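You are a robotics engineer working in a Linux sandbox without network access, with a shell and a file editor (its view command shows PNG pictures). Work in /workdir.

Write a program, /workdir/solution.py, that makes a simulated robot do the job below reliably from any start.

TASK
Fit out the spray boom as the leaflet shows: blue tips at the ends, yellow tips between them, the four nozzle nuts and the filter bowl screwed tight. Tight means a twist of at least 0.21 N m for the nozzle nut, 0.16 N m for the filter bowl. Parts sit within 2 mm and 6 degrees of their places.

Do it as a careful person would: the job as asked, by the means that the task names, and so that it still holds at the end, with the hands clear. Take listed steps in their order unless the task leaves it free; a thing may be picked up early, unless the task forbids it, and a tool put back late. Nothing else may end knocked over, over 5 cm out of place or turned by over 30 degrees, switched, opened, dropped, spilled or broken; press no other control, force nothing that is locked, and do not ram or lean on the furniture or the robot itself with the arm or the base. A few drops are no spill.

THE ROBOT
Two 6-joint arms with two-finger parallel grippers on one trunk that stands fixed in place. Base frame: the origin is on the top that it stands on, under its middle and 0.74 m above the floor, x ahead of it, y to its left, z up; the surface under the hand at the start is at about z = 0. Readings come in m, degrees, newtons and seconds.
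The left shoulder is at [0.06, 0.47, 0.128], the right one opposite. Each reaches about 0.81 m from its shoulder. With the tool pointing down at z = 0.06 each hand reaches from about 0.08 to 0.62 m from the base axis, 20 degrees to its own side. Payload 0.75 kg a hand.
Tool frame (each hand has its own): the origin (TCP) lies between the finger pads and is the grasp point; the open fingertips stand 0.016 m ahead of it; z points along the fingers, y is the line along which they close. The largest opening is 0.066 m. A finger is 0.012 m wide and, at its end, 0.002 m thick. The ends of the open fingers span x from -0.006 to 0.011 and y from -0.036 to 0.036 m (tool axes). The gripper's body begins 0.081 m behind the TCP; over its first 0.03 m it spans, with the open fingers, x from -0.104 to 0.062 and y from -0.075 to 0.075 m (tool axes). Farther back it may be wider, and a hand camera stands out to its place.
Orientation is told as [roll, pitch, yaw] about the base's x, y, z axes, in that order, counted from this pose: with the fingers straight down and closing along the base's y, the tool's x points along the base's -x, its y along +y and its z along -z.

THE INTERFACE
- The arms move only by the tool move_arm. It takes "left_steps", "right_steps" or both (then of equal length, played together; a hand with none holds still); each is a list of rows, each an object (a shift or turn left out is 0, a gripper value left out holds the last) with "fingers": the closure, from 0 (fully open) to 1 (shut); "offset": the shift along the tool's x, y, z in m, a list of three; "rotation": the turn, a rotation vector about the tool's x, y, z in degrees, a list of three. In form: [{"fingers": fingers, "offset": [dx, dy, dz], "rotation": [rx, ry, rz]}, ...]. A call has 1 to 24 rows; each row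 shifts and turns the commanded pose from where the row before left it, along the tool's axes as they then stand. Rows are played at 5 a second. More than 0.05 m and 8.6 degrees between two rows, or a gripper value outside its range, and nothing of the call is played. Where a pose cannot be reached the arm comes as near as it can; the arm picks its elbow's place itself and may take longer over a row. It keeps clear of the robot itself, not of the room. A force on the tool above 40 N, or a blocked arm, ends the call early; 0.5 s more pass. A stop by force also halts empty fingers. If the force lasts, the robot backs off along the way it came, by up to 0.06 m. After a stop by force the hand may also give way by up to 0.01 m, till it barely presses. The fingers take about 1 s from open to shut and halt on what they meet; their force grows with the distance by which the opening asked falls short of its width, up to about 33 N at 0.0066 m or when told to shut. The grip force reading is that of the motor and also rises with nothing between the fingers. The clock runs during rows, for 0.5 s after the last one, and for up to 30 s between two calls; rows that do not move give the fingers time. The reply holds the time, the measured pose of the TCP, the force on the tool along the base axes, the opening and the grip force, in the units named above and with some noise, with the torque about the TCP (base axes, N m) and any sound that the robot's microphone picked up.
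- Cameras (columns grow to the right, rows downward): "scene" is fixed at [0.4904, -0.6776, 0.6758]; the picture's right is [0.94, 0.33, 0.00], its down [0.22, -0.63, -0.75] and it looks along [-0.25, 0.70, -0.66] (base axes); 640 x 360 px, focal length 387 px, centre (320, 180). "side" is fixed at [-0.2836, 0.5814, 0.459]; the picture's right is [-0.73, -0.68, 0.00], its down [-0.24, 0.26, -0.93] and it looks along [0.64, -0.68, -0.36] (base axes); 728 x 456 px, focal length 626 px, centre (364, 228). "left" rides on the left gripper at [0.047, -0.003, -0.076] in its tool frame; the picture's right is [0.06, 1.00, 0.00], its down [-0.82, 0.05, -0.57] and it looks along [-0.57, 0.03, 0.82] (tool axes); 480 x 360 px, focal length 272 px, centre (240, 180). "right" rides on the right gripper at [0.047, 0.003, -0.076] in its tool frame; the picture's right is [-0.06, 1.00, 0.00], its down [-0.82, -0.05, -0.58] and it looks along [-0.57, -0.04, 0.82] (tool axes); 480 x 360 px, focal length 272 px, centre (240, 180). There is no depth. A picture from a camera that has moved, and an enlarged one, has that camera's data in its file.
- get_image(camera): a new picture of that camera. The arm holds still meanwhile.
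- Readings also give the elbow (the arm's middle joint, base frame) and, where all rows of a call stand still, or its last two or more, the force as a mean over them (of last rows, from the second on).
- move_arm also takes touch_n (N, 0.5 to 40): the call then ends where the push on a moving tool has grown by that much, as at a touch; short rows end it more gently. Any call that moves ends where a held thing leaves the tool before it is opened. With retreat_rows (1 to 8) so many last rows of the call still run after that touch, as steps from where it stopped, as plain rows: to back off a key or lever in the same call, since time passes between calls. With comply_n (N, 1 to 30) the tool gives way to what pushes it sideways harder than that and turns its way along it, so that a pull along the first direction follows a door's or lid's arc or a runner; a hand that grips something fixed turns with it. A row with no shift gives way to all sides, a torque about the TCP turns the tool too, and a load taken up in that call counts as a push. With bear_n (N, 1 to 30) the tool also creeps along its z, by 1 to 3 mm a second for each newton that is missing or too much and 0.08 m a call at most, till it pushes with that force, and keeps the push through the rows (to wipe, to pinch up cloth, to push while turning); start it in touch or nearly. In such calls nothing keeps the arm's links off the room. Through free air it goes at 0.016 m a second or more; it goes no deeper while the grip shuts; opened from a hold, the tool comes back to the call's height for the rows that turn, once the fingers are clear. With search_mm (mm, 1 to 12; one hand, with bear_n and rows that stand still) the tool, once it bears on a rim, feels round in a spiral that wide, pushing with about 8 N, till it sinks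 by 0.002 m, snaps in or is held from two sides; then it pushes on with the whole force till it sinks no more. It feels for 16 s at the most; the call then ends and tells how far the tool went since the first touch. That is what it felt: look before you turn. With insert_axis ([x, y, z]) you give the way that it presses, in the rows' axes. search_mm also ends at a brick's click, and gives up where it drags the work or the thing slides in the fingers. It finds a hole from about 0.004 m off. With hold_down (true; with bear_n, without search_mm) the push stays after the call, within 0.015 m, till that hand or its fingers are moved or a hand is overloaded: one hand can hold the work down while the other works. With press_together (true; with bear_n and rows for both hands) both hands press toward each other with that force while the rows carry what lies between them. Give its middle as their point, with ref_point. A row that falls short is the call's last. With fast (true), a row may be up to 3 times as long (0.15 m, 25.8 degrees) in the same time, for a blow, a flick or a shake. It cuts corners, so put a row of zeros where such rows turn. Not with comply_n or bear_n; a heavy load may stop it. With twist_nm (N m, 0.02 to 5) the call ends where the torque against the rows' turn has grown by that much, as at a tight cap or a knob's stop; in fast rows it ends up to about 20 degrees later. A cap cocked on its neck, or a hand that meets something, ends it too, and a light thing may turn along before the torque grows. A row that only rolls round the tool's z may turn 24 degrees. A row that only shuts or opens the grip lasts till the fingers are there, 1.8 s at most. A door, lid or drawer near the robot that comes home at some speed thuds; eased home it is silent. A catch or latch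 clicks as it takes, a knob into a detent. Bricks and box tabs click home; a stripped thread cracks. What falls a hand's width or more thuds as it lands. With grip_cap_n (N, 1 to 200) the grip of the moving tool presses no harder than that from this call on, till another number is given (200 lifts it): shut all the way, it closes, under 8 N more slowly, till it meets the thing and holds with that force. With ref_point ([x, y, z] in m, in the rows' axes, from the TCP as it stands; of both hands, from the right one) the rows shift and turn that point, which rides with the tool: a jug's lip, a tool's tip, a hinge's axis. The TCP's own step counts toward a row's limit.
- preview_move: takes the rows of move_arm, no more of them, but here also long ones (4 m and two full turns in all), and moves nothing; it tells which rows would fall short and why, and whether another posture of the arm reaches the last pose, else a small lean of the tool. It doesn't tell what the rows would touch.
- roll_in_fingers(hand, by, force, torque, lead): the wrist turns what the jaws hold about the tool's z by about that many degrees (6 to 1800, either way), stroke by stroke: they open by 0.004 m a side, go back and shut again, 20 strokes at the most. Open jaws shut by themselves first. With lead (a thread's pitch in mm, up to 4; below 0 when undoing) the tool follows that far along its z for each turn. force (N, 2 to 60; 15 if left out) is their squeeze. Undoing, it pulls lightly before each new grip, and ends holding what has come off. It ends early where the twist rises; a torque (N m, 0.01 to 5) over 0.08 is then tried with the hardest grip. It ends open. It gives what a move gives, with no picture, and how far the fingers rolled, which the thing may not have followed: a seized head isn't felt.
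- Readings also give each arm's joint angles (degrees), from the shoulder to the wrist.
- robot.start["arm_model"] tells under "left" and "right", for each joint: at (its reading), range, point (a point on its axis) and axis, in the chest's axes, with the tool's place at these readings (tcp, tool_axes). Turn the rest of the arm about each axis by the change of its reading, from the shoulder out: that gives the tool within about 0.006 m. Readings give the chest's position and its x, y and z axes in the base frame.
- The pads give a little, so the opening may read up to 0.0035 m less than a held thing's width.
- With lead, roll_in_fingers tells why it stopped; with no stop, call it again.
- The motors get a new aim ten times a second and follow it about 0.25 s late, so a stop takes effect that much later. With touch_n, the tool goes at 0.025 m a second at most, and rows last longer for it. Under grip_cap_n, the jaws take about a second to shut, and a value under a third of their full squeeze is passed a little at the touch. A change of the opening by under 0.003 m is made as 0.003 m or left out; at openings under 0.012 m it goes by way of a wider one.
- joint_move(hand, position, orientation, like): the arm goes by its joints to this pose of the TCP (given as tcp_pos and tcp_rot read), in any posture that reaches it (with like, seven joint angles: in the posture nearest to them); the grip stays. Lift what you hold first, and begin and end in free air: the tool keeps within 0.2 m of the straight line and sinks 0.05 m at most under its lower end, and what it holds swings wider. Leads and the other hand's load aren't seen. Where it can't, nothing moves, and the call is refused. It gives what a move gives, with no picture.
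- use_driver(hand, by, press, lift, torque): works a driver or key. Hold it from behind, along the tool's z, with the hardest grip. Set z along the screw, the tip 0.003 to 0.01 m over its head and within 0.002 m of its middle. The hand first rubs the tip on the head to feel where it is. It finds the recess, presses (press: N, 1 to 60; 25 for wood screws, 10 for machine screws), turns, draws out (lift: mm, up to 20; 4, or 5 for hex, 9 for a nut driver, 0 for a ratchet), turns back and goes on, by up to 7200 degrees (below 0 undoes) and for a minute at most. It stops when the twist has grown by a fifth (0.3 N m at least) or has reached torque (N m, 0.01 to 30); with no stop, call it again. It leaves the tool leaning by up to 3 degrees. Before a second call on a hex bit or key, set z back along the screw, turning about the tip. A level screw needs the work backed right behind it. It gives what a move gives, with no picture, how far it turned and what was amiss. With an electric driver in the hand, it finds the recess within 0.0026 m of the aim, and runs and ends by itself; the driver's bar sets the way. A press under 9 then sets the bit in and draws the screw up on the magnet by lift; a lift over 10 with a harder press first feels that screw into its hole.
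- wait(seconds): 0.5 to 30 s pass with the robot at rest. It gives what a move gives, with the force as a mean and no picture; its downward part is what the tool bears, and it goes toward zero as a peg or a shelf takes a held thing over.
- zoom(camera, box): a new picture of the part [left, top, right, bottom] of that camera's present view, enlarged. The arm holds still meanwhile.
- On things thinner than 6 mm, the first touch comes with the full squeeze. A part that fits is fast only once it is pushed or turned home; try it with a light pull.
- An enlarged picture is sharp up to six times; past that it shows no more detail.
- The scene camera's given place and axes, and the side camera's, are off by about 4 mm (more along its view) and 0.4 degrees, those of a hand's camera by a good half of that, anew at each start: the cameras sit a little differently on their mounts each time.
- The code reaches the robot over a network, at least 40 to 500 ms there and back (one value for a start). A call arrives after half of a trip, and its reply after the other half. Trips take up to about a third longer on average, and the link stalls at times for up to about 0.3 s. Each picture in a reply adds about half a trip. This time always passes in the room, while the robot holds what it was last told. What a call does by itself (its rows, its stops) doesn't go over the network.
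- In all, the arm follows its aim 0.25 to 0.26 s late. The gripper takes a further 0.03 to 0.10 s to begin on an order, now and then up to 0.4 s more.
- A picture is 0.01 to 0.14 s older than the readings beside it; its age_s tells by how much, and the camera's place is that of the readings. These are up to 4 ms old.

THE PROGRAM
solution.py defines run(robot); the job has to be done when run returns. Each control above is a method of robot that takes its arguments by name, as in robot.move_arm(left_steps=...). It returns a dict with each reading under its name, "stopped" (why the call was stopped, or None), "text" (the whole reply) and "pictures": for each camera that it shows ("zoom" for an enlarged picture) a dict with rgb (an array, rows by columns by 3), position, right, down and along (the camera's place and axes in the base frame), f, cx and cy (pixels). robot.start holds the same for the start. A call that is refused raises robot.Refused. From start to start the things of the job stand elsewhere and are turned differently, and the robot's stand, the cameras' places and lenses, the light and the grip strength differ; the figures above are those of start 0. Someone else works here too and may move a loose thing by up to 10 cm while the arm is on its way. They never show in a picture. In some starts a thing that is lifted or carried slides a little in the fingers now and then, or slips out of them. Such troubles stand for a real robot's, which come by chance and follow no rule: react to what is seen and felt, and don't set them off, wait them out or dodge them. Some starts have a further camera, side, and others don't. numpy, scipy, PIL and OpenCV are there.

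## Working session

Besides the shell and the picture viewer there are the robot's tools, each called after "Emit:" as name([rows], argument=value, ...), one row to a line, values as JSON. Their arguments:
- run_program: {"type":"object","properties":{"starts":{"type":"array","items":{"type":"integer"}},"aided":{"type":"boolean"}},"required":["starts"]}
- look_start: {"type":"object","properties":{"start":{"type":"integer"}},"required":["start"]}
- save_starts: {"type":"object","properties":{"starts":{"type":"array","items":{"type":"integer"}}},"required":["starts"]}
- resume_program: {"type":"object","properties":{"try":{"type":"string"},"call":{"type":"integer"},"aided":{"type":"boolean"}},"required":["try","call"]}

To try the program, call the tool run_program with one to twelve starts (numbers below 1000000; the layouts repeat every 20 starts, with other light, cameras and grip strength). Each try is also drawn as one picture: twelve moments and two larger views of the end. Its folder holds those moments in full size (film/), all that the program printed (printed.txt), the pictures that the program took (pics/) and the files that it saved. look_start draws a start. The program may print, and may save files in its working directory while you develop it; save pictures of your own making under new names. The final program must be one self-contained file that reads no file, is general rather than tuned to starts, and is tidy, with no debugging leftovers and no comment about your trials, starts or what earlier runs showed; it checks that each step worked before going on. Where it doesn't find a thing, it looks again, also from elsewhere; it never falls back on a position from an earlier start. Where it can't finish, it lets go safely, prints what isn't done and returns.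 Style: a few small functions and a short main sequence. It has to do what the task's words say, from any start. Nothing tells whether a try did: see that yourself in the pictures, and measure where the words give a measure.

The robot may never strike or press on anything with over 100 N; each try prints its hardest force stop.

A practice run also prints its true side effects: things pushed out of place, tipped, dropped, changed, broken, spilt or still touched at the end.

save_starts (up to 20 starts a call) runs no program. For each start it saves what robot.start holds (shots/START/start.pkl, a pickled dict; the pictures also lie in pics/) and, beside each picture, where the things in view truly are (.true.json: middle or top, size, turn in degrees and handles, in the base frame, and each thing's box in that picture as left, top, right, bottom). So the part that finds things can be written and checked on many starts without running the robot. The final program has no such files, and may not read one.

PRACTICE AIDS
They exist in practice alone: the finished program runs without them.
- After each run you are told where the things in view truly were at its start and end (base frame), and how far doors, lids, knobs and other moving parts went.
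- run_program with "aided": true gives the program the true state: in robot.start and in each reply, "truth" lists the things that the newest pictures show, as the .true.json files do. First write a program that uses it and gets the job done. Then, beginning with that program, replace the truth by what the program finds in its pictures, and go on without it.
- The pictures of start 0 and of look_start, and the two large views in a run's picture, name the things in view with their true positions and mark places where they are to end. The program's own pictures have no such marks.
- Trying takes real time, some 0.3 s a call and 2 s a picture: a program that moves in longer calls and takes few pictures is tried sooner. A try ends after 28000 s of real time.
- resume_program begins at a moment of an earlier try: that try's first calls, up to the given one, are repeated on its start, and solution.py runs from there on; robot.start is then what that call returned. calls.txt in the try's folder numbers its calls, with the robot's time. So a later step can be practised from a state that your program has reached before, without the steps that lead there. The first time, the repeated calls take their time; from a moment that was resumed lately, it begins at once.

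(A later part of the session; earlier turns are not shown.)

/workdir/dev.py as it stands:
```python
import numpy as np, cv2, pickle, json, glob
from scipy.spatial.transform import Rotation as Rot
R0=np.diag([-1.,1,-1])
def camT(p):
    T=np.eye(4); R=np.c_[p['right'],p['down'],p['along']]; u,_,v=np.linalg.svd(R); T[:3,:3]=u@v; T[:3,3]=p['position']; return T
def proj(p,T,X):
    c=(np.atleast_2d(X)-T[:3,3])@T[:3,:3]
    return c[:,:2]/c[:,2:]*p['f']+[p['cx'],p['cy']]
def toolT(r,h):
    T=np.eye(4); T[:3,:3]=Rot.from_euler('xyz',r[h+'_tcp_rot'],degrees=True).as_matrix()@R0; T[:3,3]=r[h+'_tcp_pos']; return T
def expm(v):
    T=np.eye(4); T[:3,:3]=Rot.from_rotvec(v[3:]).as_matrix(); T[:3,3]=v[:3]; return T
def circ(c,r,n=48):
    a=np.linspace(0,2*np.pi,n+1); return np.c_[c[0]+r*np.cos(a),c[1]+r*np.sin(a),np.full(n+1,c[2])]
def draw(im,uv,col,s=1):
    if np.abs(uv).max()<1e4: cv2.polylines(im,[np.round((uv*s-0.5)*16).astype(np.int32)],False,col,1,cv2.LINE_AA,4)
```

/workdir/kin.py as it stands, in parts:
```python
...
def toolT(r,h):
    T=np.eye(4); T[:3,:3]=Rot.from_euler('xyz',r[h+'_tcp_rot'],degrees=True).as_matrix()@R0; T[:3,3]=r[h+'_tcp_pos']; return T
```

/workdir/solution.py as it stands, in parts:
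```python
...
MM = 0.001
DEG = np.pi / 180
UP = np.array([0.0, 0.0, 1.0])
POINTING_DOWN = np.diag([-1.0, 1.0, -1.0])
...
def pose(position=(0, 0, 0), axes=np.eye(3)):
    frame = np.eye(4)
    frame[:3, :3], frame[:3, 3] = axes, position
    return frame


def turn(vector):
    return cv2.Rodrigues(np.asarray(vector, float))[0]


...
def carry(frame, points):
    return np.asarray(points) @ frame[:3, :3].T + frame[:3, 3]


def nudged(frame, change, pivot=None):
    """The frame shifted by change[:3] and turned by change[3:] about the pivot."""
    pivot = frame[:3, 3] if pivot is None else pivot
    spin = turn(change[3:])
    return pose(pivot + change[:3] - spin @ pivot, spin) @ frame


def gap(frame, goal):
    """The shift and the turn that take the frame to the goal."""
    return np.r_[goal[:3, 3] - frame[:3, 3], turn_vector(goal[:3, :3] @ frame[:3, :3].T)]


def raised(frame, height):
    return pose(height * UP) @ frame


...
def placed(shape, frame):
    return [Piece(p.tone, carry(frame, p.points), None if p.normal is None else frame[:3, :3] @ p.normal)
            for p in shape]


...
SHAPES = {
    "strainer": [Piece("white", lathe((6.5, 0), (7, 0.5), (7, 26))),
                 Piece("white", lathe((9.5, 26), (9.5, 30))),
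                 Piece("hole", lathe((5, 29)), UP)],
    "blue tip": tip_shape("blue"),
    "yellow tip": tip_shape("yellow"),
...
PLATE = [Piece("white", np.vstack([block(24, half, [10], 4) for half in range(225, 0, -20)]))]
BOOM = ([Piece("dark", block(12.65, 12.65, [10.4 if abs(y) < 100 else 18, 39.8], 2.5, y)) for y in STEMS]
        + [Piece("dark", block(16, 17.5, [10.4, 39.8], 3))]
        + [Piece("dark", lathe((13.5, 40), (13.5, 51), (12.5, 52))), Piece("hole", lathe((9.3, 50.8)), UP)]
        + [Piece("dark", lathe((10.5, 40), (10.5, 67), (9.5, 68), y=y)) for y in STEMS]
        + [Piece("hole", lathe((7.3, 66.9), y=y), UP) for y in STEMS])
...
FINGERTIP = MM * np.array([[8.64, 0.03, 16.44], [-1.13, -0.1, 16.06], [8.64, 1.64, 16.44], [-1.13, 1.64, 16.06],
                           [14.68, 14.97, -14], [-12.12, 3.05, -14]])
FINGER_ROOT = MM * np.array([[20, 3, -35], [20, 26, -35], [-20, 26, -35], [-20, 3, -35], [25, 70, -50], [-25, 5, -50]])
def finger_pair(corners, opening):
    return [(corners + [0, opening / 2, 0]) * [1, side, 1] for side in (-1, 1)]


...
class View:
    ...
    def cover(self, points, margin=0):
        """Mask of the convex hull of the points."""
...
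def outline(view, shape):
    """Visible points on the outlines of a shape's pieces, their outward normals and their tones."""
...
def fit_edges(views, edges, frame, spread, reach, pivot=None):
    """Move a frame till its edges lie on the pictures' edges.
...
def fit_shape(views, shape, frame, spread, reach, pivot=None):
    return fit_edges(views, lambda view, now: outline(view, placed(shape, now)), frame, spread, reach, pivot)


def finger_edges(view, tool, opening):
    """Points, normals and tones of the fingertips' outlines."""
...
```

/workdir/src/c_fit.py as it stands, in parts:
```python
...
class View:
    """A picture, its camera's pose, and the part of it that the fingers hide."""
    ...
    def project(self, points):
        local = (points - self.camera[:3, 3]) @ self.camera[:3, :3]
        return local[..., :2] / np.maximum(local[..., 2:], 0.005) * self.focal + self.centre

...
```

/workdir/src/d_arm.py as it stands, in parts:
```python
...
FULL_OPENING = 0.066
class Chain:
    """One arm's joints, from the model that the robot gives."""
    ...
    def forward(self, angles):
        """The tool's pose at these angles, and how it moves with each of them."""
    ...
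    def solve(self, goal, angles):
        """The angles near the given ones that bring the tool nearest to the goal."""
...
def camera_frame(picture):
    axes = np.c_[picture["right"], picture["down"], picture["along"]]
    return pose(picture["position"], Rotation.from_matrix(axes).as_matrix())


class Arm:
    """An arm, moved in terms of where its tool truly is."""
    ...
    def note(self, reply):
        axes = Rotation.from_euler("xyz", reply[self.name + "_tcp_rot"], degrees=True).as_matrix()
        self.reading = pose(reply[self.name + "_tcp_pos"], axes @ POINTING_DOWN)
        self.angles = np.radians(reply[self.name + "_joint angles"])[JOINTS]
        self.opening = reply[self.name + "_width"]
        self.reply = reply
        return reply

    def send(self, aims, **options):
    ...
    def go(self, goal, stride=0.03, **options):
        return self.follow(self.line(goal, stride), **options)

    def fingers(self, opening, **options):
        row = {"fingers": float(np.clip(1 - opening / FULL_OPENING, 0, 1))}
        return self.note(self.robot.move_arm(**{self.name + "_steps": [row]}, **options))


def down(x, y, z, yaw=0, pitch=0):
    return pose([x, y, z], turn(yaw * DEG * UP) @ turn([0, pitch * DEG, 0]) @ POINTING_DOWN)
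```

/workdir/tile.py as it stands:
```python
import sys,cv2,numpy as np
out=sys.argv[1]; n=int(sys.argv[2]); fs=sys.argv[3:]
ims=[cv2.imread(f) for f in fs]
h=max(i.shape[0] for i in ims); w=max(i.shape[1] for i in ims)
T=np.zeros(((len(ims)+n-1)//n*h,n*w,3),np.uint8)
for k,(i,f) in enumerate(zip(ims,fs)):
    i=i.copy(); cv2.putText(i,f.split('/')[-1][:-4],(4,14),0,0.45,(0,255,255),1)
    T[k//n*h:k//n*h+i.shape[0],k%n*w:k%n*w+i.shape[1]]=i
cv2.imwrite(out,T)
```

```bash
cd /workdir && cat runs/012_start0/log.txt; cat > t1.py <<'E'
from dbg import *
L=pickle.load(open('runs/012_start0/log.pkl','rb'))
s=pickle.load(open('shots/0/start.pkl','rb')); ch=Chain(s,'right')
M=inv(toolT(s,'right'))@camT(s['pictures']['right'])
X=np.array([[.207,-.11,.068]])
g=lambda p:cv2.GaussianBlur(cv2.cvtColor(p['rgb'],cv2.COLOR_RGB2GRAY).astype(np.float32),(0,0),1)
for k in range(1,len(L)):
    p=L[k][4]; p0=L[k-1][4]
    u=View(p0,camT(p0)).project(X)[0]
    x0,y0=int(u[0]),int(u[1])
    W=np.eye(2,3,dtype=np.float32)
    a,b=g(p0)[100:360,140:340],g(p)[100:360,140:340]
    _,W=cv2.findTransformECC(a,b,W,cv2.MOTION_TRANSLATION)
    pr=lambda T:View(p,T).project(X)[0]
    print(k,'img',W[:,2],'read',pr(camT(p))-pr(camT(p0)),'joints',pr(ch.forward(L[k][2])[0]@M)-pr(ch.forward(L[k-1][2])[0]@M),'cmd',pr(ch.forward(L[k][0])[0]@M)-pr(ch.forward(L[k-1][0])[0]@M))
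cv2.imwrite('v/a.png',L[0][4]['rgb'][:,:,::-1])
E
python3 t1.py
```

```text
0 [ 207.9 -112.2  119.6] [ 207.79 -111.64  119.27] lag [-0.01 -0.26  0.02 -0.19 -0.35 -0.36] lagj [-0.03 -0.21 -0.01 -0.27 -0.29 -0.35]
1 [ 207.8 -112.4  118.3] [ 207.85 -112.31  118.34] lag [ 0.08 -0.24 -0.27 -0.23  0.01  0.17] lagj [ 0.05 -0.21 -0.21 -0.27  0.01  0.15]
2 [ 207.8 -112.6  118. ] [ 207.73 -112.46  118.04] lag [ 0.15 -0.29 -0.27 -0.19 -0.04  0.15] lagj [ 0.13 -0.21 -0.31 -0.27  0.01  0.15]
3 [ 207.5 -112.4  117.8] [ 207.35 -112.28  117.75] lag [ 0.2  -0.25 -0.36 -0.23  0.11  0.13] lagj [ 0.21 -0.21 -0.31 -0.17  0.01  0.15]
4 [ 207.4 -112.5  117.5] [ 207.24 -112.42  117.44] lag [ 0.25 -0.3  -0.35 -0.19  0.06  0.09] lagj [ 0.29 -0.31 -0.41 -0.17  0.11  0.15]
5 [ 205.4 -111.8  117.2] [ 205.12 -111.85  117.03] lag [ 0.02 -0.3  -0.41 -0.19  0.12 -0.22] lagj [ 0.07 -0.31 -0.41 -0.17  0.11 -0.15]
6 [ 205.1 -112.3  116.3] [ 205.22 -112.1   116.43] lag [ 0.09 -0.26 -0.65 -0.19  0.32  0.07] lagj [ 0.15 -0.31 -0.51 -0.17  0.21  0.05]
7 [ 204.6 -112.3  116. ] [ 204.71 -112.08  116.12] lag [ 0.13 -0.32 -0.62 -0.25  0.22  0.14] lagj [ 0.13 -0.31 -0.61 -0.17  0.21  0.05]
8 [ 204.7 -112.1  115.9] [ 204.4  -112.12  115.91] lag [ 0.21 -0.37 -0.58 -0.25  0.23  0.15] lagj [ 0.21 -0.31 -0.61 -0.17  0.21  0.05]
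9 [ 204.  -111.8  115.8] [ 203.91 -111.86  115.92] lag [ 0.18 -0.38 -0.59 -0.25  0.24  0.13] lagj [ 0.19 -0.31 -0.61 -0.17  0.21  0.05]
10 [ 203.  -111.4  116. ] [ 202.92 -111.37  115.72] lag [ 0.1  -0.37 -0.57 -0.25  0.21  0.07] lagj [ 0.07 -0.31 -0.61 -0.17  0.21  0.05]
11 [ 203.  -111.4  116. ] [ 202.92 -111.37  115.82] lag [ 0.18 -0.37 -0.57 -0.25  0.21  0.07] lagj [ 0.15 -0.31 -0.61 -0.17  0.21  0.05]
12 [ 202.7 -111.2  116. ] [ 202.62 -111.2   115.82] lag [ 0.2  -0.38 -0.55 -0.25  0.2   0.02] lagj [ 0.13 -0.31 -0.61 -0.17  0.21 -0.05]
13 [ 202.5 -111.1  115.9] [ 201.92 -110.78  116.22] lag [ 0.25 -0.39 -0.56 -0.25  0.22  0.19] lagj [ 0.21 -0.41 -0.51 -0.17  0.21  0.05]
14 [ 202.1 -110.8  115.9] [ 201.83 -110.56  116.22] lag [ 0.18 -0.41 -0.52 -0.25  0.21  0.12] lagj [ 0.11 -0.41 -0.51 -0.17  0.11  0.05]
15 [ 202.1 -110.6  116. ] [ 201.83 -110.45  116.22] lag [ 0.17 -0.44 -0.47 -0.25  0.18  0.2 ] lagj [ 0.11 -0.41 -0.51 -0.17  0.11  0.05]
16 [ 202.1 -110.6  116.4] [ 201.73 -110.35  116.22] lag [ 0.15 -0.47 -0.34 -0.21 -0.    0.17] lagj [ 0.11 -0.41 -0.41 -0.17  0.11  0.05]
17 [ 202.1 -110.5  116.4] [ 201.73 -110.26  116.22] lag [ 0.14 -0.49 -0.32 -0.21 -0.01  0.17] lagj [ 0.11 -0.41 -0.41 -0.17  0.11  0.05]
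18 [ 202.1 -110.5  116.4] [ 201.84 -110.27  116.23] lag [ 0.14 -0.39 -0.32 -0.21 -0.01  0.17] lagj [ 0.11 -0.41 -0.41 -0.17  0.11  0.05]
19 [ 202.1 -110.4  116.3] [ 201.84 -110.29  116.13] lag [ 0.14 -0.31 -0.31 -0.21  0.    0.16] lagj [ 0.11 -0.31 -0.41 -0.17  0.11  0.05]
20 [ 202.1 -110.3  116.2] [ 201.87 -110.13  115.94] lag [ 0.1  -0.15 -0.41 -0.15  0.17  0.11] lagj [ 0.11 -0.21 -0.41 -0.17  0.11  0.05]
21 [ 202.8 -110.4  115.1] [ 201.58 -110.6   115.39] lag [ 0.07 -0.22 -0.41  0.13  0.23 -0.12] lagj [ 0.01 -0.21 -0.41  0.13  0.21 -0.05]
22 [ 202.  -110.4  114.7] [ 201.55 -110.6   114.87] lag [-0.03 -0.23 -0.34  0.11  0.05 -0.11] lagj [-0.09 -0.11 -0.41  0.13  0.01 -0.15]
23 [ 202.  -110.4  114.6] [ 201.75 -110.45  114.47] lag [-0.03 -0.13 -0.35  0.11  0.07 -0.11] lagj [-0.09 -0.11 -0.41  0.13  0.01 -0.15]
24 [ 201.  -110.2  113. ] [ 201.03 -110.31  112.98] lag [-0.08 -0.29 -0.33 -0.1  -0.   -0.09] lagj [-0.09 -0.21 -0.41 -0.07  0.01 -0.05]
25 [ 201.  -110.2  112.9] [ 201.01 -110.34  112.87] lag [-0.08 -0.19 -0.34 -0.1   0.01 -0.09] lagj [-0.09 -0.11 -0.41 -0.07  0.01 -0.05]
26 [ 201.3 -110.3  111.7] [ 201.12 -110.2   111.82] lag [-0.05 -0.23 -0.39 -0.06  0.12 -0.07] lagj [-0.09 -0.21 -0.41 -0.07  0.11 -0.05]
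27 [ 201.7 -109.7  111.4] [ 201.62 -109.9   111.67] lag [ 0.01 -0.16 -0.41 -0.14  0.35  0.02] lagj [ 0.01 -0.11 -0.41 -0.07  0.31  0.05]
28 [ 201.6 -110.5  109.3] [ 201.16 -110.48  109.33] lag [ 0.03 -0.39 -0.39 -0.13  0.11  0.04] lagj [ 0.01 -0.31 -0.41 -0.07  0.11  0.05]
29 [ 201.7 -110.4  109.3] [ 201.15 -110.4   109.23] lag [ 0.04 -0.31 -0.35 -0.13  0.11  0.05] lagj [ 0.01 -0.31 -0.41 -0.07  0.11  0.05]
1 img [3.28 2.61] read [4.83 1.71] joints [-0.5   2.12] cmd [-1.14  3.13]
2 img [0.97 0.68] read [1.16 1.38] joints [3.63 2.37] cmd [-1.14  3.11]
3 img [-0.78  2.07] read [-1.19  2.99] joints [ 0.91 -2.36] cmd [-1.14  3.1 ]
4 img [1.06 1.08] read [1.11 1.42] joints [1.75 3.26] cmd [-1.14  3.08]
5 img [-2.04  9.93] read [-2.87 14.06] joints [-4.43 11.63] cmd [-1.14  3.07]
6 img [2.05 2.11] read [1.77 0.81] joints [1.03 1.57] cmd [-1.13  3.05]
7 img [0.42 3.07] read [0.17 3.89] joints [2.14 6.29] cmd [-1.13  3.04]
8 img [0.43 1.54] read [0.54 2.44] joints [0. 0.] cmd [-1.13  3.02]
9 img [-1.23  2.32] read [-1.52  2.99] joints [-1.5   3.84] cmd [-1.13  3.01]
10 img [-1.86  5.3 ] read [-3.02  6.44] joints [-3.    7.61] cmd [-1.13  2.99]
11 img [-0.23  0.03] read [ 0.04 -0.28] joints [0. 0.] cmd [-1.13  2.98]
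12 img [-0.71  1.06] read [-1.    1.82] joints [-1.44  3.75] cmd [-1.13  2.96]
13 img [-1.92  3.06] read [-2.63  3.32] joints [-3.   -0.53] cmd [-1.13  2.95]
14 img [-0.96  0.46] read [-1.36  0.53] joints [1.05 4.62] cmd [0. 0.]
15 img [-0.64  0.  ] read [-0.6   0.02] joints [0. 0.] cmd [0. 0.]
16 img [-0.48  0.03] read [-0.58  0.6 ] joints [-3.56 -2.44] cmd [0. 0.]
17 img [-0.35  0.07] read [-0.58  0.02] joints [0. 0.] cmd [0. 0.]
18 img [-0.29  0.16] read [ 0.16 -0.71] joints [0.62 1.9 ] cmd [0.59 1.81]
19 img [-0.03  0.29] read [0.16 0.25] joints [0. 0.] cmd [0.58 1.82]
20 img [-1.21  0.22] read [-1.2   0.28] joints [0. 0.] cmd [0.58 1.83]
21 img [ 4.11 -0.26] read [4.33 2.06] joints [-0.82 -2.05] cmd [0.58 1.85]
22 img [0.63 1.36] read [0.45 1.67] joints [3.65 5.46] cmd [0.58 1.86]
23 img [0.19 0.48] read [-0.83 -0.14] joints [0.61 1.95] cmd [0.58 1.87]
24 img [0.18 7.74] read [-0.07  9.34] joints [-0.57  8.49] cmd [0.57 1.89]
25 img [0.09 0.27] read [0.26 0.44] joints [0. 0.] cmd [0.57 1.9 ]
26 img [0.21 2.42] read [-0.36  2.43] joints [-1.36  3.14] cmd [0.57 1.91]
27 img [-4.93 -1.62] read [-3.01 -2.85] joints [-3.65 -5.49] cmd [0.57 1.93]
28 img [7.92 6.52] read [6.15 9.8 ] joints [6.9 7.8] cmd [0.56 1.94]
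29 img [-0.21 -0.03] read [-0.45  0.38] joints [0.59 2.06] cmd [0.56 1.96]
```

```bash
cd /workdir && python3 - <<'E'
s=open('src/d_arm.py').read()
s=s.replace('''    def fingers(self, opening, **options):
        row = {"fingers": float(np.clip(1 - opening / FULL_OPENING, 0, 1))}
        return self.note(self.robot.move_arm(**{self.name + "_steps": [row]}, **options))
''','''    def settle(self, goal, across=0.7 * MM, along=1.5 * MM):
        """Go to the goal and try again while the tool rests too far from it."""
        for _ in range(6):
            miss = gap(self.tool, goal)
            if norm(miss[:2]) < across and abs(miss[2]) < along and norm(miss[3:]) < 1.2 * DEG:
                return True
            self.go(goal, 0.01)
        return False

    def fingers(self, opening, **options):
        row = {"fingers": float(np.clip(1 - opening / FULL_OPENING, 0, 1))}
        return self.note(self.robot.move_arm(**{self.name + "_steps": [row]}, **options))

    def look(self, box=None):
        """A picture from the hand's camera, or an enlarged part of it."""
        reply = self.robot.zoom(camera=self.name, box=box) if box else self.robot.get_image(camera=self.name)
        picture = reply["pictures"]["zoom" if box else self.name]
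        self.reading = camera_frame(picture) @ inv(self.given_mount)
        view = View(picture, self.tool @ self.mount)
        for corners in finger_pair(np.vstack([FINGERTIP, FINGER_ROOT]), self.opening):
            view.hidden |= view.cover(carry(self.tool, corners), int(view.focal / 130))
        return view

    def find_mount(self):
        """Find the camera's true place on the hand from where it sees the fingertips."""
        self.fingers(0.02)
        view = self.look([180, 90, 300, 180])
        view.camera, view.hidden = self.given_mount, 0 * view.hidden
        fit = fit_edges([view], lambda v, tool: finger_edges(v, tool, self.opening), np.eye(4), [3 * MM] * 3 + [0] * 3, 8 * MM)
        self.mount = inv(fit.frame) @ self.given_mount
        return fit.score
''')
open('src/d_arm.py','w').write(s)
E
cat > exp/common.py <<'E'
import pickle,copy
np.set_printoptions(linewidth=200,suppress=True,precision=2)
KN={'tip strainer':'strainer','blue spray tip':'blue tip','yellow spray tip':'yellow tip','red spray tip':'red tip','nozzle nut':'nut','line filter':'filter','filter bowl':'bowl'}
LOGF=open('log.txt','w'); NPIC=[0]
def log(*a): print(*a,file=LOGF,flush=True)
def show(view,shapes,txt=''):
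    im=(255*(np.clip(view.rgb[:,:,::-1],0,255)/255.)**.7).astype(np.uint8).copy()
    for sh in shapes:
        for u in view.project(outline(view,sh)[0]): cv2.circle(im,tuple(np.round((u-.5)*16).astype(int)),11,(255,0,255),-1,cv2.LINE_AA,4)
    cv2.putText(im,f'{NPIC[0]} {txt}',(4,14),0,.45,(0,255,255),1)
    cv2.imwrite(f'd{NPIC[0]:03d}.jpg',im); NPIC[0]+=1
def truth(robot,h,name,near):
    T=[t for t in robot.get_image(camera=h)['truth'] if KN.get(t['name'],t['name'])==name]
    if not T: return None
    return min(T,key=lambda t:norm(np.array(t['centre'][:2])-near[:2]))
def state(a,tag):
    r=a.reply; n=a.name
    log(f'{tag:10}',a.tool[:3,3]*1000,'F',r[n+'_wrist_force'],'T',r[n+'_torque'],'w',r[n+'_width'],'g',r[n+'_gripper_force'],r['stopped'],r['clock'])
def localise(a,views,shape,spread,reach,tag=''):
    f=fit_shape(views,shape,np.eye(4),spread,reach,a.tool[:3,3])
    tool=inv(f.frame)@a.tool; old=a.error; a.error=gap(a.reading,tool)
    for v in views: v.camera=inv(f.frame)@v.camera
    log(' localise',tag,a.error[:3]*1000,a.error[3:]/DEG,round(f.score,2),f.count)
    for v in views: show(v,[shape],f'{tag} {f.score:.2f}')
    return f
def first_fix(a,shape):
    v=a.look(); best=None; cam=v.camera
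    for b in [np.r_[0,0,0,np.array([x,y,z])*DEG] for x in(-3,0,3) for y in(-3,0,3) for z in (-3,3)]:
        f=fit_shape([v],shape,nudged(np.eye(4),b,a.tool[:3,3]),[.01]*3+[.05]*3,.012,a.tool[:3,3])
        if best is None or f.count>best.count: best=f
    a.error=gap(a.reading,inv(best.frame)@a.tool); v.camera=inv(best.frame)@cam
    localise(a,[v],shape,[.005]*3+[.02]*3,.003,'first')
NEAR=[150,60,330,195]
GRIP={'strainer':(36,19),'blue tip':(26,12),'yellow tip':(26,12),'nut':(21,29),'filter':(44,18),'bowl':(45,31)}
def pick(a,kind,at,yaw,force=20):
    h,w=GRIP[kind]; sh=SHAPES[kind]; top=max(p.points[:,2].max() for p in sh)
    P=pose(at,turn(yaw*DEG*UP)); grip=pose([0,0,h*MM],POINTING_DOWN)
    over=top+.0163+.012-h*MM
    a.go(pose([*a.tool[:2,3],.15],a.tool[:3,:3])); a.go(pose([*at[:2],.14],(P@grip)[:3,:3]))
    a.fingers((w+18)*MM)
    for lift,reach in((over+.02,.012),(over,.003)):
        a.settle(raised(P@grip,lift),.002,.003)
        v=a.look(NEAR if reach<.01 else None)
        f=fit_shape([v],sh,P,[.01,.01,.004,0,0,0],reach); P=f.frame
        log(' part',kind,P[:3,3]*1000,round(f.score,2),f.count); show(v,[placed(sh,P)],f'{kind} {f.score:.2f}')
    a.settle(raised(P@grip,over),.001,.003)
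    a.go(P@grip,.008); a.settle(P@grip,.0012,.0012); state(a,'at grip')
    a.fingers(0,grip_cap_n=force); state(a,'shut')
    hold=inv(a.tool)@P
    a.go(raised(a.tool,.03),.008); state(a,'lifted')
    return in_hand(a,a.look(NEAR),kind,hold)
def in_hand(a,v,kind,hold):
    u=copy.copy(v); u.camera=a.mount
    f=fit_shape([u],SHAPES[kind],hold,[.002,.002,.002,1*DEG,4*DEG,0],.003,np.array([0,0,.01]))
    log(' in hand',hold[:3,3]*1000,'->',f.frame[:3,3]*1000,'axis',f.frame[:2,2]/DEG,round(f.score,2),f.count); show(u,[placed(SHAPES[kind],f.frame)],f'hand {f.score:.2f}')
    return f.frame
def hide(a,v,kind,hold):
    for p in placed(SHAPES[kind],a.tool@hold): v.hidden|=v.cover(p.points,int(v.focal/130))
def over_seat(a,kind,hold,seat,yaw,clear,world):
    """seat: position of the part's foot when home; clear: foot height for hover"""
    S=pose(seat,turn(yaw*DEG*UP)); goal=lambda z:raised(S,z-seat[2])@inv(hold)
    a.go(pose([*a.tool[:2,3],.155],a.tool[:3,:3])); a.go(goal(clear+.03)); a.settle(goal(clear+.02),.002,.003)
    v=a.look(); hide(a,v,kind,hold); localise(a,[v],world,[.005]*3+[.02]*3,.008,'wide')
    a.settle(goal(clear),.001,.0015)
    v=a.look(); z=a.look(NEAR); hold=in_hand(a,z,kind,hold); hide(a,v,kind,hold); hide(a,z,kind,hold)
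    localise(a,[v,z],world,[.002]*3+[.01]*3,.002,'near')
    a.settle(goal(clear),.0005,.0015); state(a,'hover'); log('  miss',((a.tool@hold)[:3,3]-seat)*1000)
    return hold,goal
def setup(robot):
    L,R=Arm(robot,'left'),Arm(robot,'right')
    for a,s in((L,1),(R,-1)):
        r=robot.joint_move(hand=a.name,position=[.25,s*.42,.22],orientation=[0,0,0]); a.note(r); a.aim=down(.25,s*.42,.22)
    T={}
    for t in robot.start['truth']: T.setdefault(KN.get(t['name'],t['name']),[]).append(t)
    c=T['spray boom'][0]['centre']; B=pose([c[0]-.013,c[1],0])
    return L,R,T,B
def foot(t): return np.array(t['centre'][:2]+[t['foot_top_z'][0]])
E
cat > exp/e3.py <<'E'
exec(open('/dev/null').read())
def run(robot):
    L,R,T,B=setup(robot); a=L
    world=placed(BOOM,B); seat=carry(B,[0,.18,.042])
    log('mount',a.find_mount(),(a.mount-a.given_mount)[:3,3]*1000); a.fingers(.066)
    a.go(down(B[0,3],B[1,3]+.12,.17)); first_fix(a,placed(PLATE,B)+world)
    st=min(T['strainer'],key=lambda t:norm(foot(t)-[.38,.14,0]))
    hold=pick(a,'strainer',foot(st),0)
    hold,goal=over_seat(a,'strainer',hold,seat,0,.072,world)
    for z in(.066,.060,.053):
        a.go(goal(z),.003); state(a,'insert'); log('  miss',((a.tool@hold)[:3,3]-seat)*1000)
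    in_hand(a,a.look(NEAR),'strainer',hold)
    a.fingers(.035); state(a,'open'); a.go(raised(a.tool,.02),.008)
    v=a.look(NEAR); f=fit_shape([v],SHAPES['strainer'][1:],pose(seat),[.002]*3+[0]*3,.003); show(v,[placed(SHAPES['strainer'][1:],f.frame)]); log('seated',(f.frame[:3,3]-seat)*1000,f.score)
    log(truth(robot,a.name,'strainer',seat))
E
sed -i '1d' exp/e3.py
cat > build.py <<'E'
import sys,glob
s=''.join(open(f).read() for f in sorted(glob.glob('/workdir/src/[a-y]_*.py')))
for f in sys.argv[1:] or ['/workdir/src/z_main.py']: s+=open(f).read()
open('/workdir/solution.py','w').write(s)
compile(s,'solution.py','exec')
print(len(s.splitlines()),'lines')
E
python3 build.py exp/common.py exp/e3.py
```

```text
536 lines
```

Emit:
run_program(starts=[0], aided=true)

```text
start 0: the program ran to its end; ended at 68 s after 44 calls; force stops 0; side effects: none; picture: runs/013_start0/film.png
truly, at the start (base frame, m): tip strainer middle [0.521, 0.175, 0.015], turned 32.0 degrees; blue spray tip middle [0.323, -0.364, 0.016], turned -79.0 degrees; tip strainer middle [0.351, 0.1, 0.015], turned -24.0 degrees; yellow spray tip middle [0.304, -0.27, 0.016], turned -78.0 degrees; tip strainer middle [0.437, 0.041, 0.015], turned 9.0 degrees; yellow spray tip middle [0.357, -0.308, 0.016], turned -76.0 degrees; tip strainer middle [0.381, 0.142, 0.015], turned 130.0 degrees; blue spray tip middle [0.347, -0.261, 0.016], turned -81.0 degrees; line filter middle [0.31, -0.039, 0.021], turned -129.0 degrees; nozzle nut middle [0.303, 0.307, 0.01], turned -105.0 degrees; nozzle nut middle [0.449, 0.163, 0.01], turned -73.0 degrees; nozzle nut middle [0.396, 0.094, 0.01], turned -81.0 degrees; nozzle nut middle [0.394, 0.034, 0.01], turned -85.0 degrees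; filter bowl middle [0.413, -0.074, 0.018], turned 156.0 degrees; spray boom middle [0.22, -0.05, 0.039], turned -90.0 degrees; strainer board middle [0.31, 0.14, 0.007], turned -90.0 degrees
truly, at the end (base frame, m): tip strainer middle [0.521, 0.175, 0.015], turned 32.0 degrees; blue spray tip middle [0.323, -0.364, 0.016], turned -79.0 degrees; tip strainer middle [0.351, 0.1, 0.015], turned -24.0 degrees; yellow spray tip middle [0.304, -0.27, 0.016], turned -78.0 degrees; tip strainer middle [0.437, 0.041, 0.015], turned 9.0 degrees; yellow spray tip middle [0.357, -0.308, 0.016], turned -76.0 degrees; tip strainer middle [0.207, 0.129, 0.076], turned 128.0 degrees; blue spray tip middle [0.347, -0.261, 0.016], turned -81.0 degrees; line filter middle [0.31, -0.039, 0.021], turned -129.0 degrees; nozzle nut middle [0.303, 0.307, 0.01], turned -105.0 degrees; nozzle nut middle [0.449, 0.163, 0.01], turned -73.0 degrees; nozzle nut middle [0.396, 0.094, 0.01], turned -81.0 degrees; nozzle nut middle [0.394, 0.034, 0.01], turned -85.0 degrees; filter bowl middle [0.413, -0.074, 0.018], turned 156.0 degrees; strainer board middle [0.31, 0.14, 0.007], turned -90.0 degrees; spray boom middle [0.22, -0.05, 0.039], turned -90.0 degrees
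```

```bash
cd /workdir && cat runs/013_start0/log.txt; python3 tile.py v/a.png 4 runs/013_start0/d*.jpg
```

```text
mount 1.0 [ 2.21 -0.26 -1.62]
 localise first [5.47 8.32 1.78] [1.26 3.41 1.54] 0.73 321
 part strainer [384.07 144.69   2.08] 0.95 94
 part strainer [384.41 144.12   0.86] 0.85 113
at grip    [384.27 145.02  37.08] F [-8.9, 10.5, 0.1] T [-0.28, -0.1, 0.02] w 0.0367 g 0.1 None 34.3
shut       [384.17 144.52  37.28] F [-6.7, 8.3, -0.4] T [-0.11, 0.01, 0.0] w 0.0178 g 19.6 None 36.2
lifted     [383.27 144.82  64.48] F [2.3, -1.4, -8.2] T [-0.12, -0.23, -0.06] w 0.0178 g 18.8 None 38.4
 in hand [-0.38 -0.6  36.41] -> [-0.13 -1.01 36.07] axis [0.16 2.27] 0.95 114
 localise wide [ 4.85  9.03 -1.32] [0.91 2.27 1.66] 0.73 88
 in hand [-0.13 -1.01 36.07] -> [-0.03 -1.12 35.99] axis [0.04 2.54] 0.94 113
 localise near [ 5.21  9.2  -2.21] [0.87 1.61 1.36] 0.79 159
hover      [207.11 129.6  107.99] F [-3.5, 10.1, -1.2] T [0.06, 0.03, 0.02] w 0.0178 g 19.3 None 57.6
  miss [ 0.12  0.08 29.99]
insert     [205.41 128.3  100.69] F [1.9, 1.2, 8.2] T [-0.19, -0.02, 0.02] w 0.0178 g 19.6 None 59.3
  miss [-1.58 -1.29 22.69]
insert     [208.81 128.7   99.29] F [-1.2, 0.1, 8.8] T [0.22, 0.15, -0.01] w 0.0178 g 19.0 None 60.9
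  miss [ 1.95 -1.07 21.29]
insert     [211.21 128.7   92.29] F [4.0, -4.5, 18.1] T [0.29, 0.24, 0.03] w 0.0178 g 18.5 None 63.0
  miss [ 4.54 -1.18 14.29]
 in hand [-0.03 -1.12 35.99] -> [ 0.16 -0.78 38.51] axis [-5.23  1.99] 0.83 104
open       [208.21 130.4   85.09] F [0.4, -1.0, 3.4] T [0.0, -0.07, -0.04] w 0.0347 g 0.1 None 65.2
seated [ 1.37  0.09 -0.04] 0.23140495867768596
{'name': 'tip strainer', 'centre': [0.207, 0.129, 0.076], 'size': [0.019, 0.019, 0.03], 'yaw': 128.0, 'tilt': 12, 'foot_top_z': [0.058, 0.093]}
```

View /workdir/v/a.png

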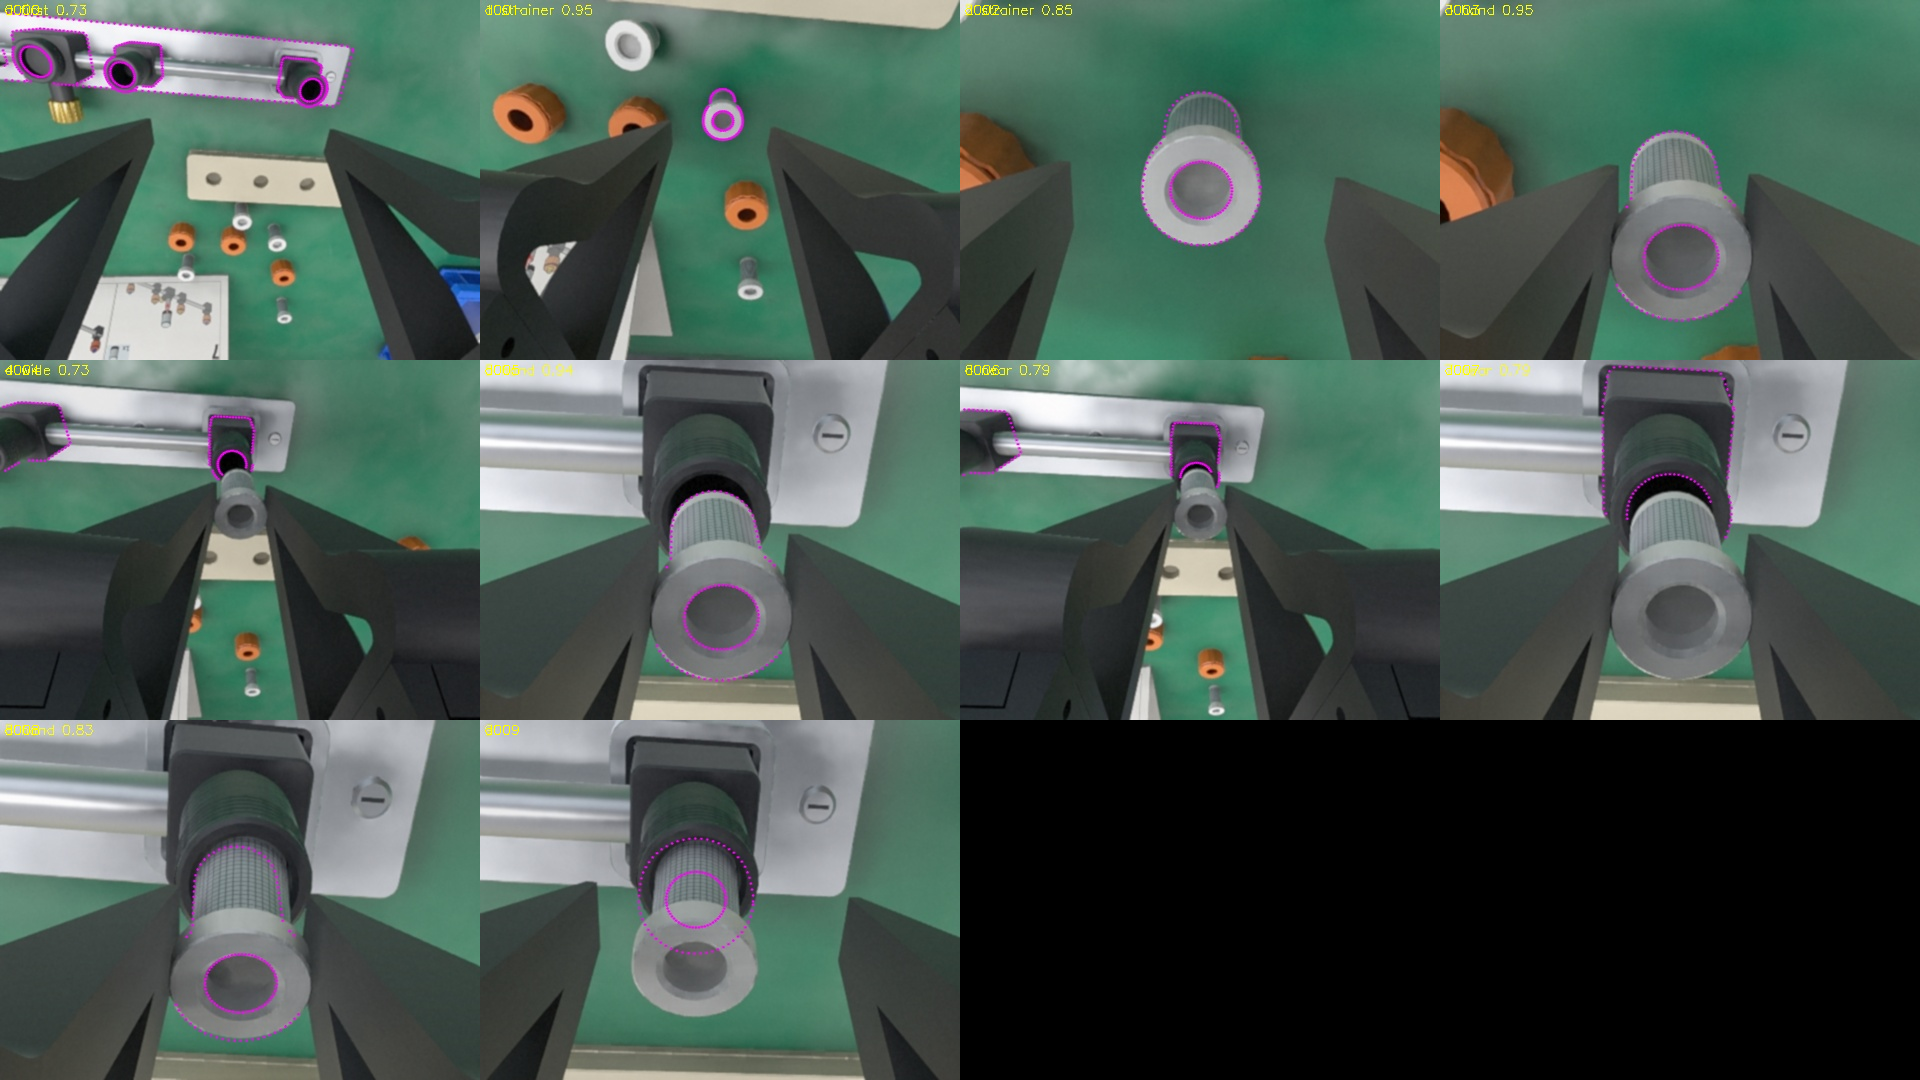

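```bash
cd /workdir && cat > exp/e4.py <<'E'
def run(robot):
    L,R,T,B=setup(robot); a=L; LOG=[]
    a.go(down(.25,.15,.2))
    qc=a.chain.solve(a.aim,a.angles)
    def step(tag,dq,n=1,z=0,**o):
        nonlocal qc
        aims=[a.chain.forward(qc+np.array(dq)*DEG*(i+1)/n)[0] for i in range(n)]; aims+=[aims[-1]]*z
        qc=qc+np.array(dq)*DEG
        r=a.send(aims,**o); q=a.chain.solve(a.reading,a.angles)
        LOG.append((tag,np.array(dq),qc/DEG,q/DEG,a.angles/DEG,r['clock'],r['stopped'],r['left_wrist_force']))
    d=np.array([1,-1,-1,1,1,1.])
    for tag,kw in[('one',{}),('four',dict(n=4)),('one+3z',dict(z=3)),('touch',dict(n=2,touch_n=30)),('fast',dict(fast=True)),('twelve',dict(n=12))]:
        for rep in range(2):
            for s in(1,-1):
                for k in range(9): step(tag,s*d*(1 if k else 2),**kw)
    for k in range(25): step('roll',[0,0,0,0,0,3])
    for k in range(25): step('tiny',[0,0,0,0,0,.001])
    for k in range(10): step('zero',[0,0,0,0,0,0])
    pickle.dump(LOG,open('log.pkl','wb'))
E
python3 build.py exp/common.py exp/e4.py
```

```text
541 lines
```

Emit:
run_program(starts=[0], aided=true)

```text
start 0: the program ran to its end; ended at 473 s after 279 calls; force stops 0; side effects: none; picture: runs/014_start0/film.png
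truly, at the start (base frame, m): tip strainer middle [0.521, 0.175, 0.015], turned 32.0 degrees; blue spray tip middle [0.323, -0.364, 0.016], turned -79.0 degrees; tip strainer middle [0.351, 0.1, 0.015], turned -24.0 degrees; yellow spray tip middle [0.304, -0.27, 0.016], turned -78.0 degrees; tip strainer middle [0.437, 0.041, 0.015], turned 9.0 degrees; yellow spray tip middle [0.357, -0.308, 0.016], turned -76.0 degrees; tip strainer middle [0.381, 0.142, 0.015], turned 130.0 degrees; blue spray tip middle [0.347, -0.261, 0.016], turned -81.0 degrees; line filter middle [0.31, -0.039, 0.021], turned -129.0 degrees; nozzle nut middle [0.303, 0.307, 0.01], turned -105.0 degrees; nozzle nut middle [0.449, 0.163, 0.01], turned -73.0 degrees; nozzle nut middle [0.396, 0.094, 0.01], turned -81.0 degrees; nozzle nut middle [0.394, 0.034, 0.01], turned -85.0 degrees; filter bowl middle [0.413, -0.074, 0.018], turned 156.0 degrees; spray boom middle [0.22, -0.05, 0.039], turned -90.0 degrees; strainer board middle [0.31, 0.14, 0.007], turned -90.0 degrees
truly, at the end (base frame, m): tip strainer middle [0.521, 0.175, 0.015], turned 32.0 degrees; blue spray tip middle [0.323, -0.364, 0.016], turned -79.0 degrees; tip strainer middle [0.351, 0.1, 0.015], turned -24.0 degrees; yellow spray tip middle [0.304, -0.27, 0.016], turned -78.0 degrees; tip strainer middle [0.437, 0.041, 0.015], turned 9.0 degrees; yellow spray tip middle [0.357, -0.308, 0.016], turned -76.0 degrees; tip strainer middle [0.381, 0.142, 0.015], turned 130.0 degrees; blue spray tip middle [0.347, -0.261, 0.016], turned -81.0 degrees; line filter middle [0.31, -0.039, 0.021], turned -129.0 degrees; nozzle nut middle [0.303, 0.307, 0.01], turned -105.0 degrees; nozzle nut middle [0.449, 0.163, 0.01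], turned -73.0 degrees; nozzle nut middle [0.396, 0.094, 0.01], turned -81.0 degrees; nozzle nut middle [0.394, 0.034, 0.01], turned -85.0 degrees; filter bowl middle [0.413, -0.074, 0.018], turned 156.0 degrees; strainer board middle [0.31, 0.14, 0.007], turned -90.0 degrees; red spray tip middle [0.314, -0.317, 0.016], turned -78.0 degrees
```

```bash
cd /workdir && cat > t1.py <<'E'
from dbg import *
L=pickle.load(open('runs/014_start0/log.pkl','rb'))
for tag in dict.fromkeys(l[0] for l in L):
    E=[l for l in L if l[0]==tag]
    lag=np.array([l[2]-l[3] for l in E]); s=np.array([np.sign(l[1]) for l in E]); qc=np.array([l[2] for l in E])
    if tag in('roll','tiny','zero'):
        print(tag); print(lag[:25]); continue
    out=[]
    for j in range(6):
        A=np.c_[np.ones(len(E)),s[:,j],qc[:,j]-qc[:,j].mean()]; c=np.linalg.lstsq(A,lag[:,j],rcond=None)[0]; r=lag[:,j]-A@c
        out.append((c[0],c[1],r.std(),np.corrcoef(r[1:],r[:-1])[0,1]))
    out=np.array(out).T
    print(f'{tag:7} dt',round(np.mean(np.diff([l[5] for l in E])),2),'sag',out[0],'d',out[1],'sd',out[2],'ac',out[3])
E
python3 t1.py
```

```text
one     dt 1.18 sag [-0.   -0.66 -0.56  0.04 -0.02  0.03] d [0.12 0.76 0.32 0.19 0.1  0.14] sd [0.18 0.22 0.24 0.09 0.2  0.21] ac [0.52 0.54 0.46 0.16 0.33 0.09]
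four    dt 1.77 sag [ 0.04 -0.65 -0.54  0.05 -0.09  0.  ] d [0.1  0.74 0.33 0.2  0.11 0.05] sd [0.09 0.18 0.25 0.11 0.18 0.16] ac [-0.01  0.16  0.16 -0.11 -0.03 -0.11]
one+3z  dt 1.76 sag [ 0.19 -0.61 -0.57  0.05 -0.12  0.17] d [0.07 0.6  0.41 0.14 0.1  0.11] sd [0.19 0.17 0.27 0.14 0.2  0.22] ac [ 0.57  0.5   0.52 -0.15  0.19  0.21]
touch   dt 1.65 sag [ 0.17 -0.63 -0.57  0.06 -0.1   0.13] d [0.07 0.6  0.41 0.21 0.09 0.03] sd [0.14 0.15 0.23 0.15 0.2  0.18] ac [ 0.18 -0.03  0.21 -0.38  0.21  0.14]
fast    dt 1.17 sag [ 0.11 -0.55 -0.55  0.05 -0.16  0.08] d [0.05 0.61 0.66 0.2  0.27 0.07] sd [0.14 0.2  0.19 0.12 0.18 0.16] ac [ 0.38  0.55  0.16 -0.43  0.44  0.06]
twelve  dt 3.36 sag [ 0.04 -0.5  -0.68  0.06  0.08 -0.05] d [0.17 0.69 0.28 0.16 0.   0.13] sd [0.11 0.14 0.24 0.14 0.22 0.11] ac [ 0.   -0.23  0.25 -0.1   0.35 -0.09]
roll
[[-0.02  0.07 -0.58 -0.14  0.4   0.41]
 [-0.01  0.05 -0.6  -0.08  0.37  0.42]
 [ 0.07  0.07 -0.65 -0.08  0.39  0.3 ]
 [ 0.13  0.06 -0.68 -0.17  0.39  0.56]
 [ 0.11  0.   -0.62 -0.13  0.3   0.44]
 [ 0.12  0.02 -0.66 -0.13  0.33  0.35]
 [ 0.1   0.01 -0.7  -0.14  0.39  0.43]
 [ 0.09 -0.06 -0.64 -0.12  0.29  0.32]
 [ 0.09 -0.06 -0.67 -0.13  0.33  0.42]
 [ 0.09 -0.06 -0.68 -0.13  0.24  0.62]
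 [ 0.12 -0.06 -0.7  -0.14  0.26  0.55]
 [ 0.12 -0.06 -0.72 -0.15  0.28  0.66]
 [ 0.23 -0.1  -0.7  -0.26  0.32  0.67]
 [ 0.15 -0.07 -0.76  0.04  0.4   0.17]
 [ 0.13 -0.1  -0.74  0.03  0.41  0.25]
 [ 0.15 -0.1  -0.76 -0.    0.32  0.27]
 [ 0.15 -0.11 -0.74 -0.11  0.35  0.28]
 [ 0.18 -0.11 -0.77 -0.12  0.37  0.51]
 [ 0.21 -0.1  -0.78 -0.17  0.29  0.54]
 [ 0.18 -0.18 -0.7   0.04  0.51  0.3 ]
 [ 0.22 -0.1  -0.81  0.02  0.31  0.13]
 [ 0.25 -0.11 -0.8  -0.14  0.28  0.68]
 [ 0.18 -0.09 -0.81 -0.15  0.27  0.51]
 [ 0.18 -0.12 -0.84  0.04  0.41  0.3 ]
 [ 0.2  -0.07 -0.91 -0.05  0.5   0.52]]
tiny
[[ 0.19 -0.17 -0.79 -0.05  0.34  0.52]
 [ 0.19 -0.17 -0.81 -0.05  0.36  0.52]
 [ 0.2  -0.16 -0.85 -0.05  0.38  0.53]
 [ 0.2  -0.16 -0.85 -0.05  0.38  0.53]
 [ 0.24 -0.11 -0.92 -0.12  0.48  0.58]
 [ 0.23 -0.1  -0.95 -0.12  0.5   0.56]
 [ 0.23 -0.1  -0.95 -0.12  0.5   0.57]
 [ 0.23 -0.1  -0.95 -0.12  0.5   0.57]
 [ 0.24 -0.07 -0.99 -0.12  0.51  0.58]
 [ 0.24 -0.07 -0.99 -0.12  0.51  0.58]
 [ 0.24 -0.07 -0.99 -0.12  0.51  0.58]
 [ 0.24 -0.07 -1.01 -0.12  0.53  0.59]
 [ 0.24 -0.07 -1.01 -0.12  0.53  0.59]
 [ 0.24 -0.07 -1.01 -0.12  0.53  0.59]
 [ 0.24 -0.07 -1.01 -0.12  0.53  0.59]
 [ 0.24 -0.07 -1.01 -0.12  0.53  0.59]
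 [ 0.24 -0.07 -1.01 -0.12  0.53  0.59]
 [ 0.24 -0.07 -1.02 -0.12  0.55  0.59]
 [ 0.24 -0.07 -1.02 -0.12  0.55  0.59]
 [ 0.24 -0.07 -1.02 -0.12  0.55  0.59]
 [ 0.24 -0.07 -1.02 -0.12  0.55  0.59]
 [ 0.24 -0.07 -1.02 -0.12  0.55  0.6 ]
 [ 0.24 -0.07 -1.02 -0.12  0.55  0.6 ]
 [ 0.24 -0.07 -1.02 -0.12  0.55  0.6 ]
 [ 0.24 -0.07 -1.02 -0.12  0.55  0.6 ]]
zero
[[ 0.24 -0.07 -1.02 -0.12  0.55  0.5 ]
 [ 0.24 -0.07 -1.02 -0.12  0.55  0.5 ]
 [ 0.24 -0.07 -1.02 -0.12  0.55  0.5 ]
 [ 0.24 -0.07 -1.02 -0.12  0.55  0.5 ]
 [ 0.24 -0.07 -1.02 -0.12  0.55  0.5 ]
 [ 0.24 -0.07 -1.02 -0.12  0.55  0.5 ]
 [ 0.24 -0.07 -1.02 -0.12  0.55  0.5 ]
 [ 0.24 -0.07 -1.02 -0.12  0.55  0.5 ]
 [ 0.24 -0.07 -1.02 -0.12  0.55  0.5 ]
 [ 0.24 -0.07 -1.02 -0.12  0.55  0.5 ]]
```

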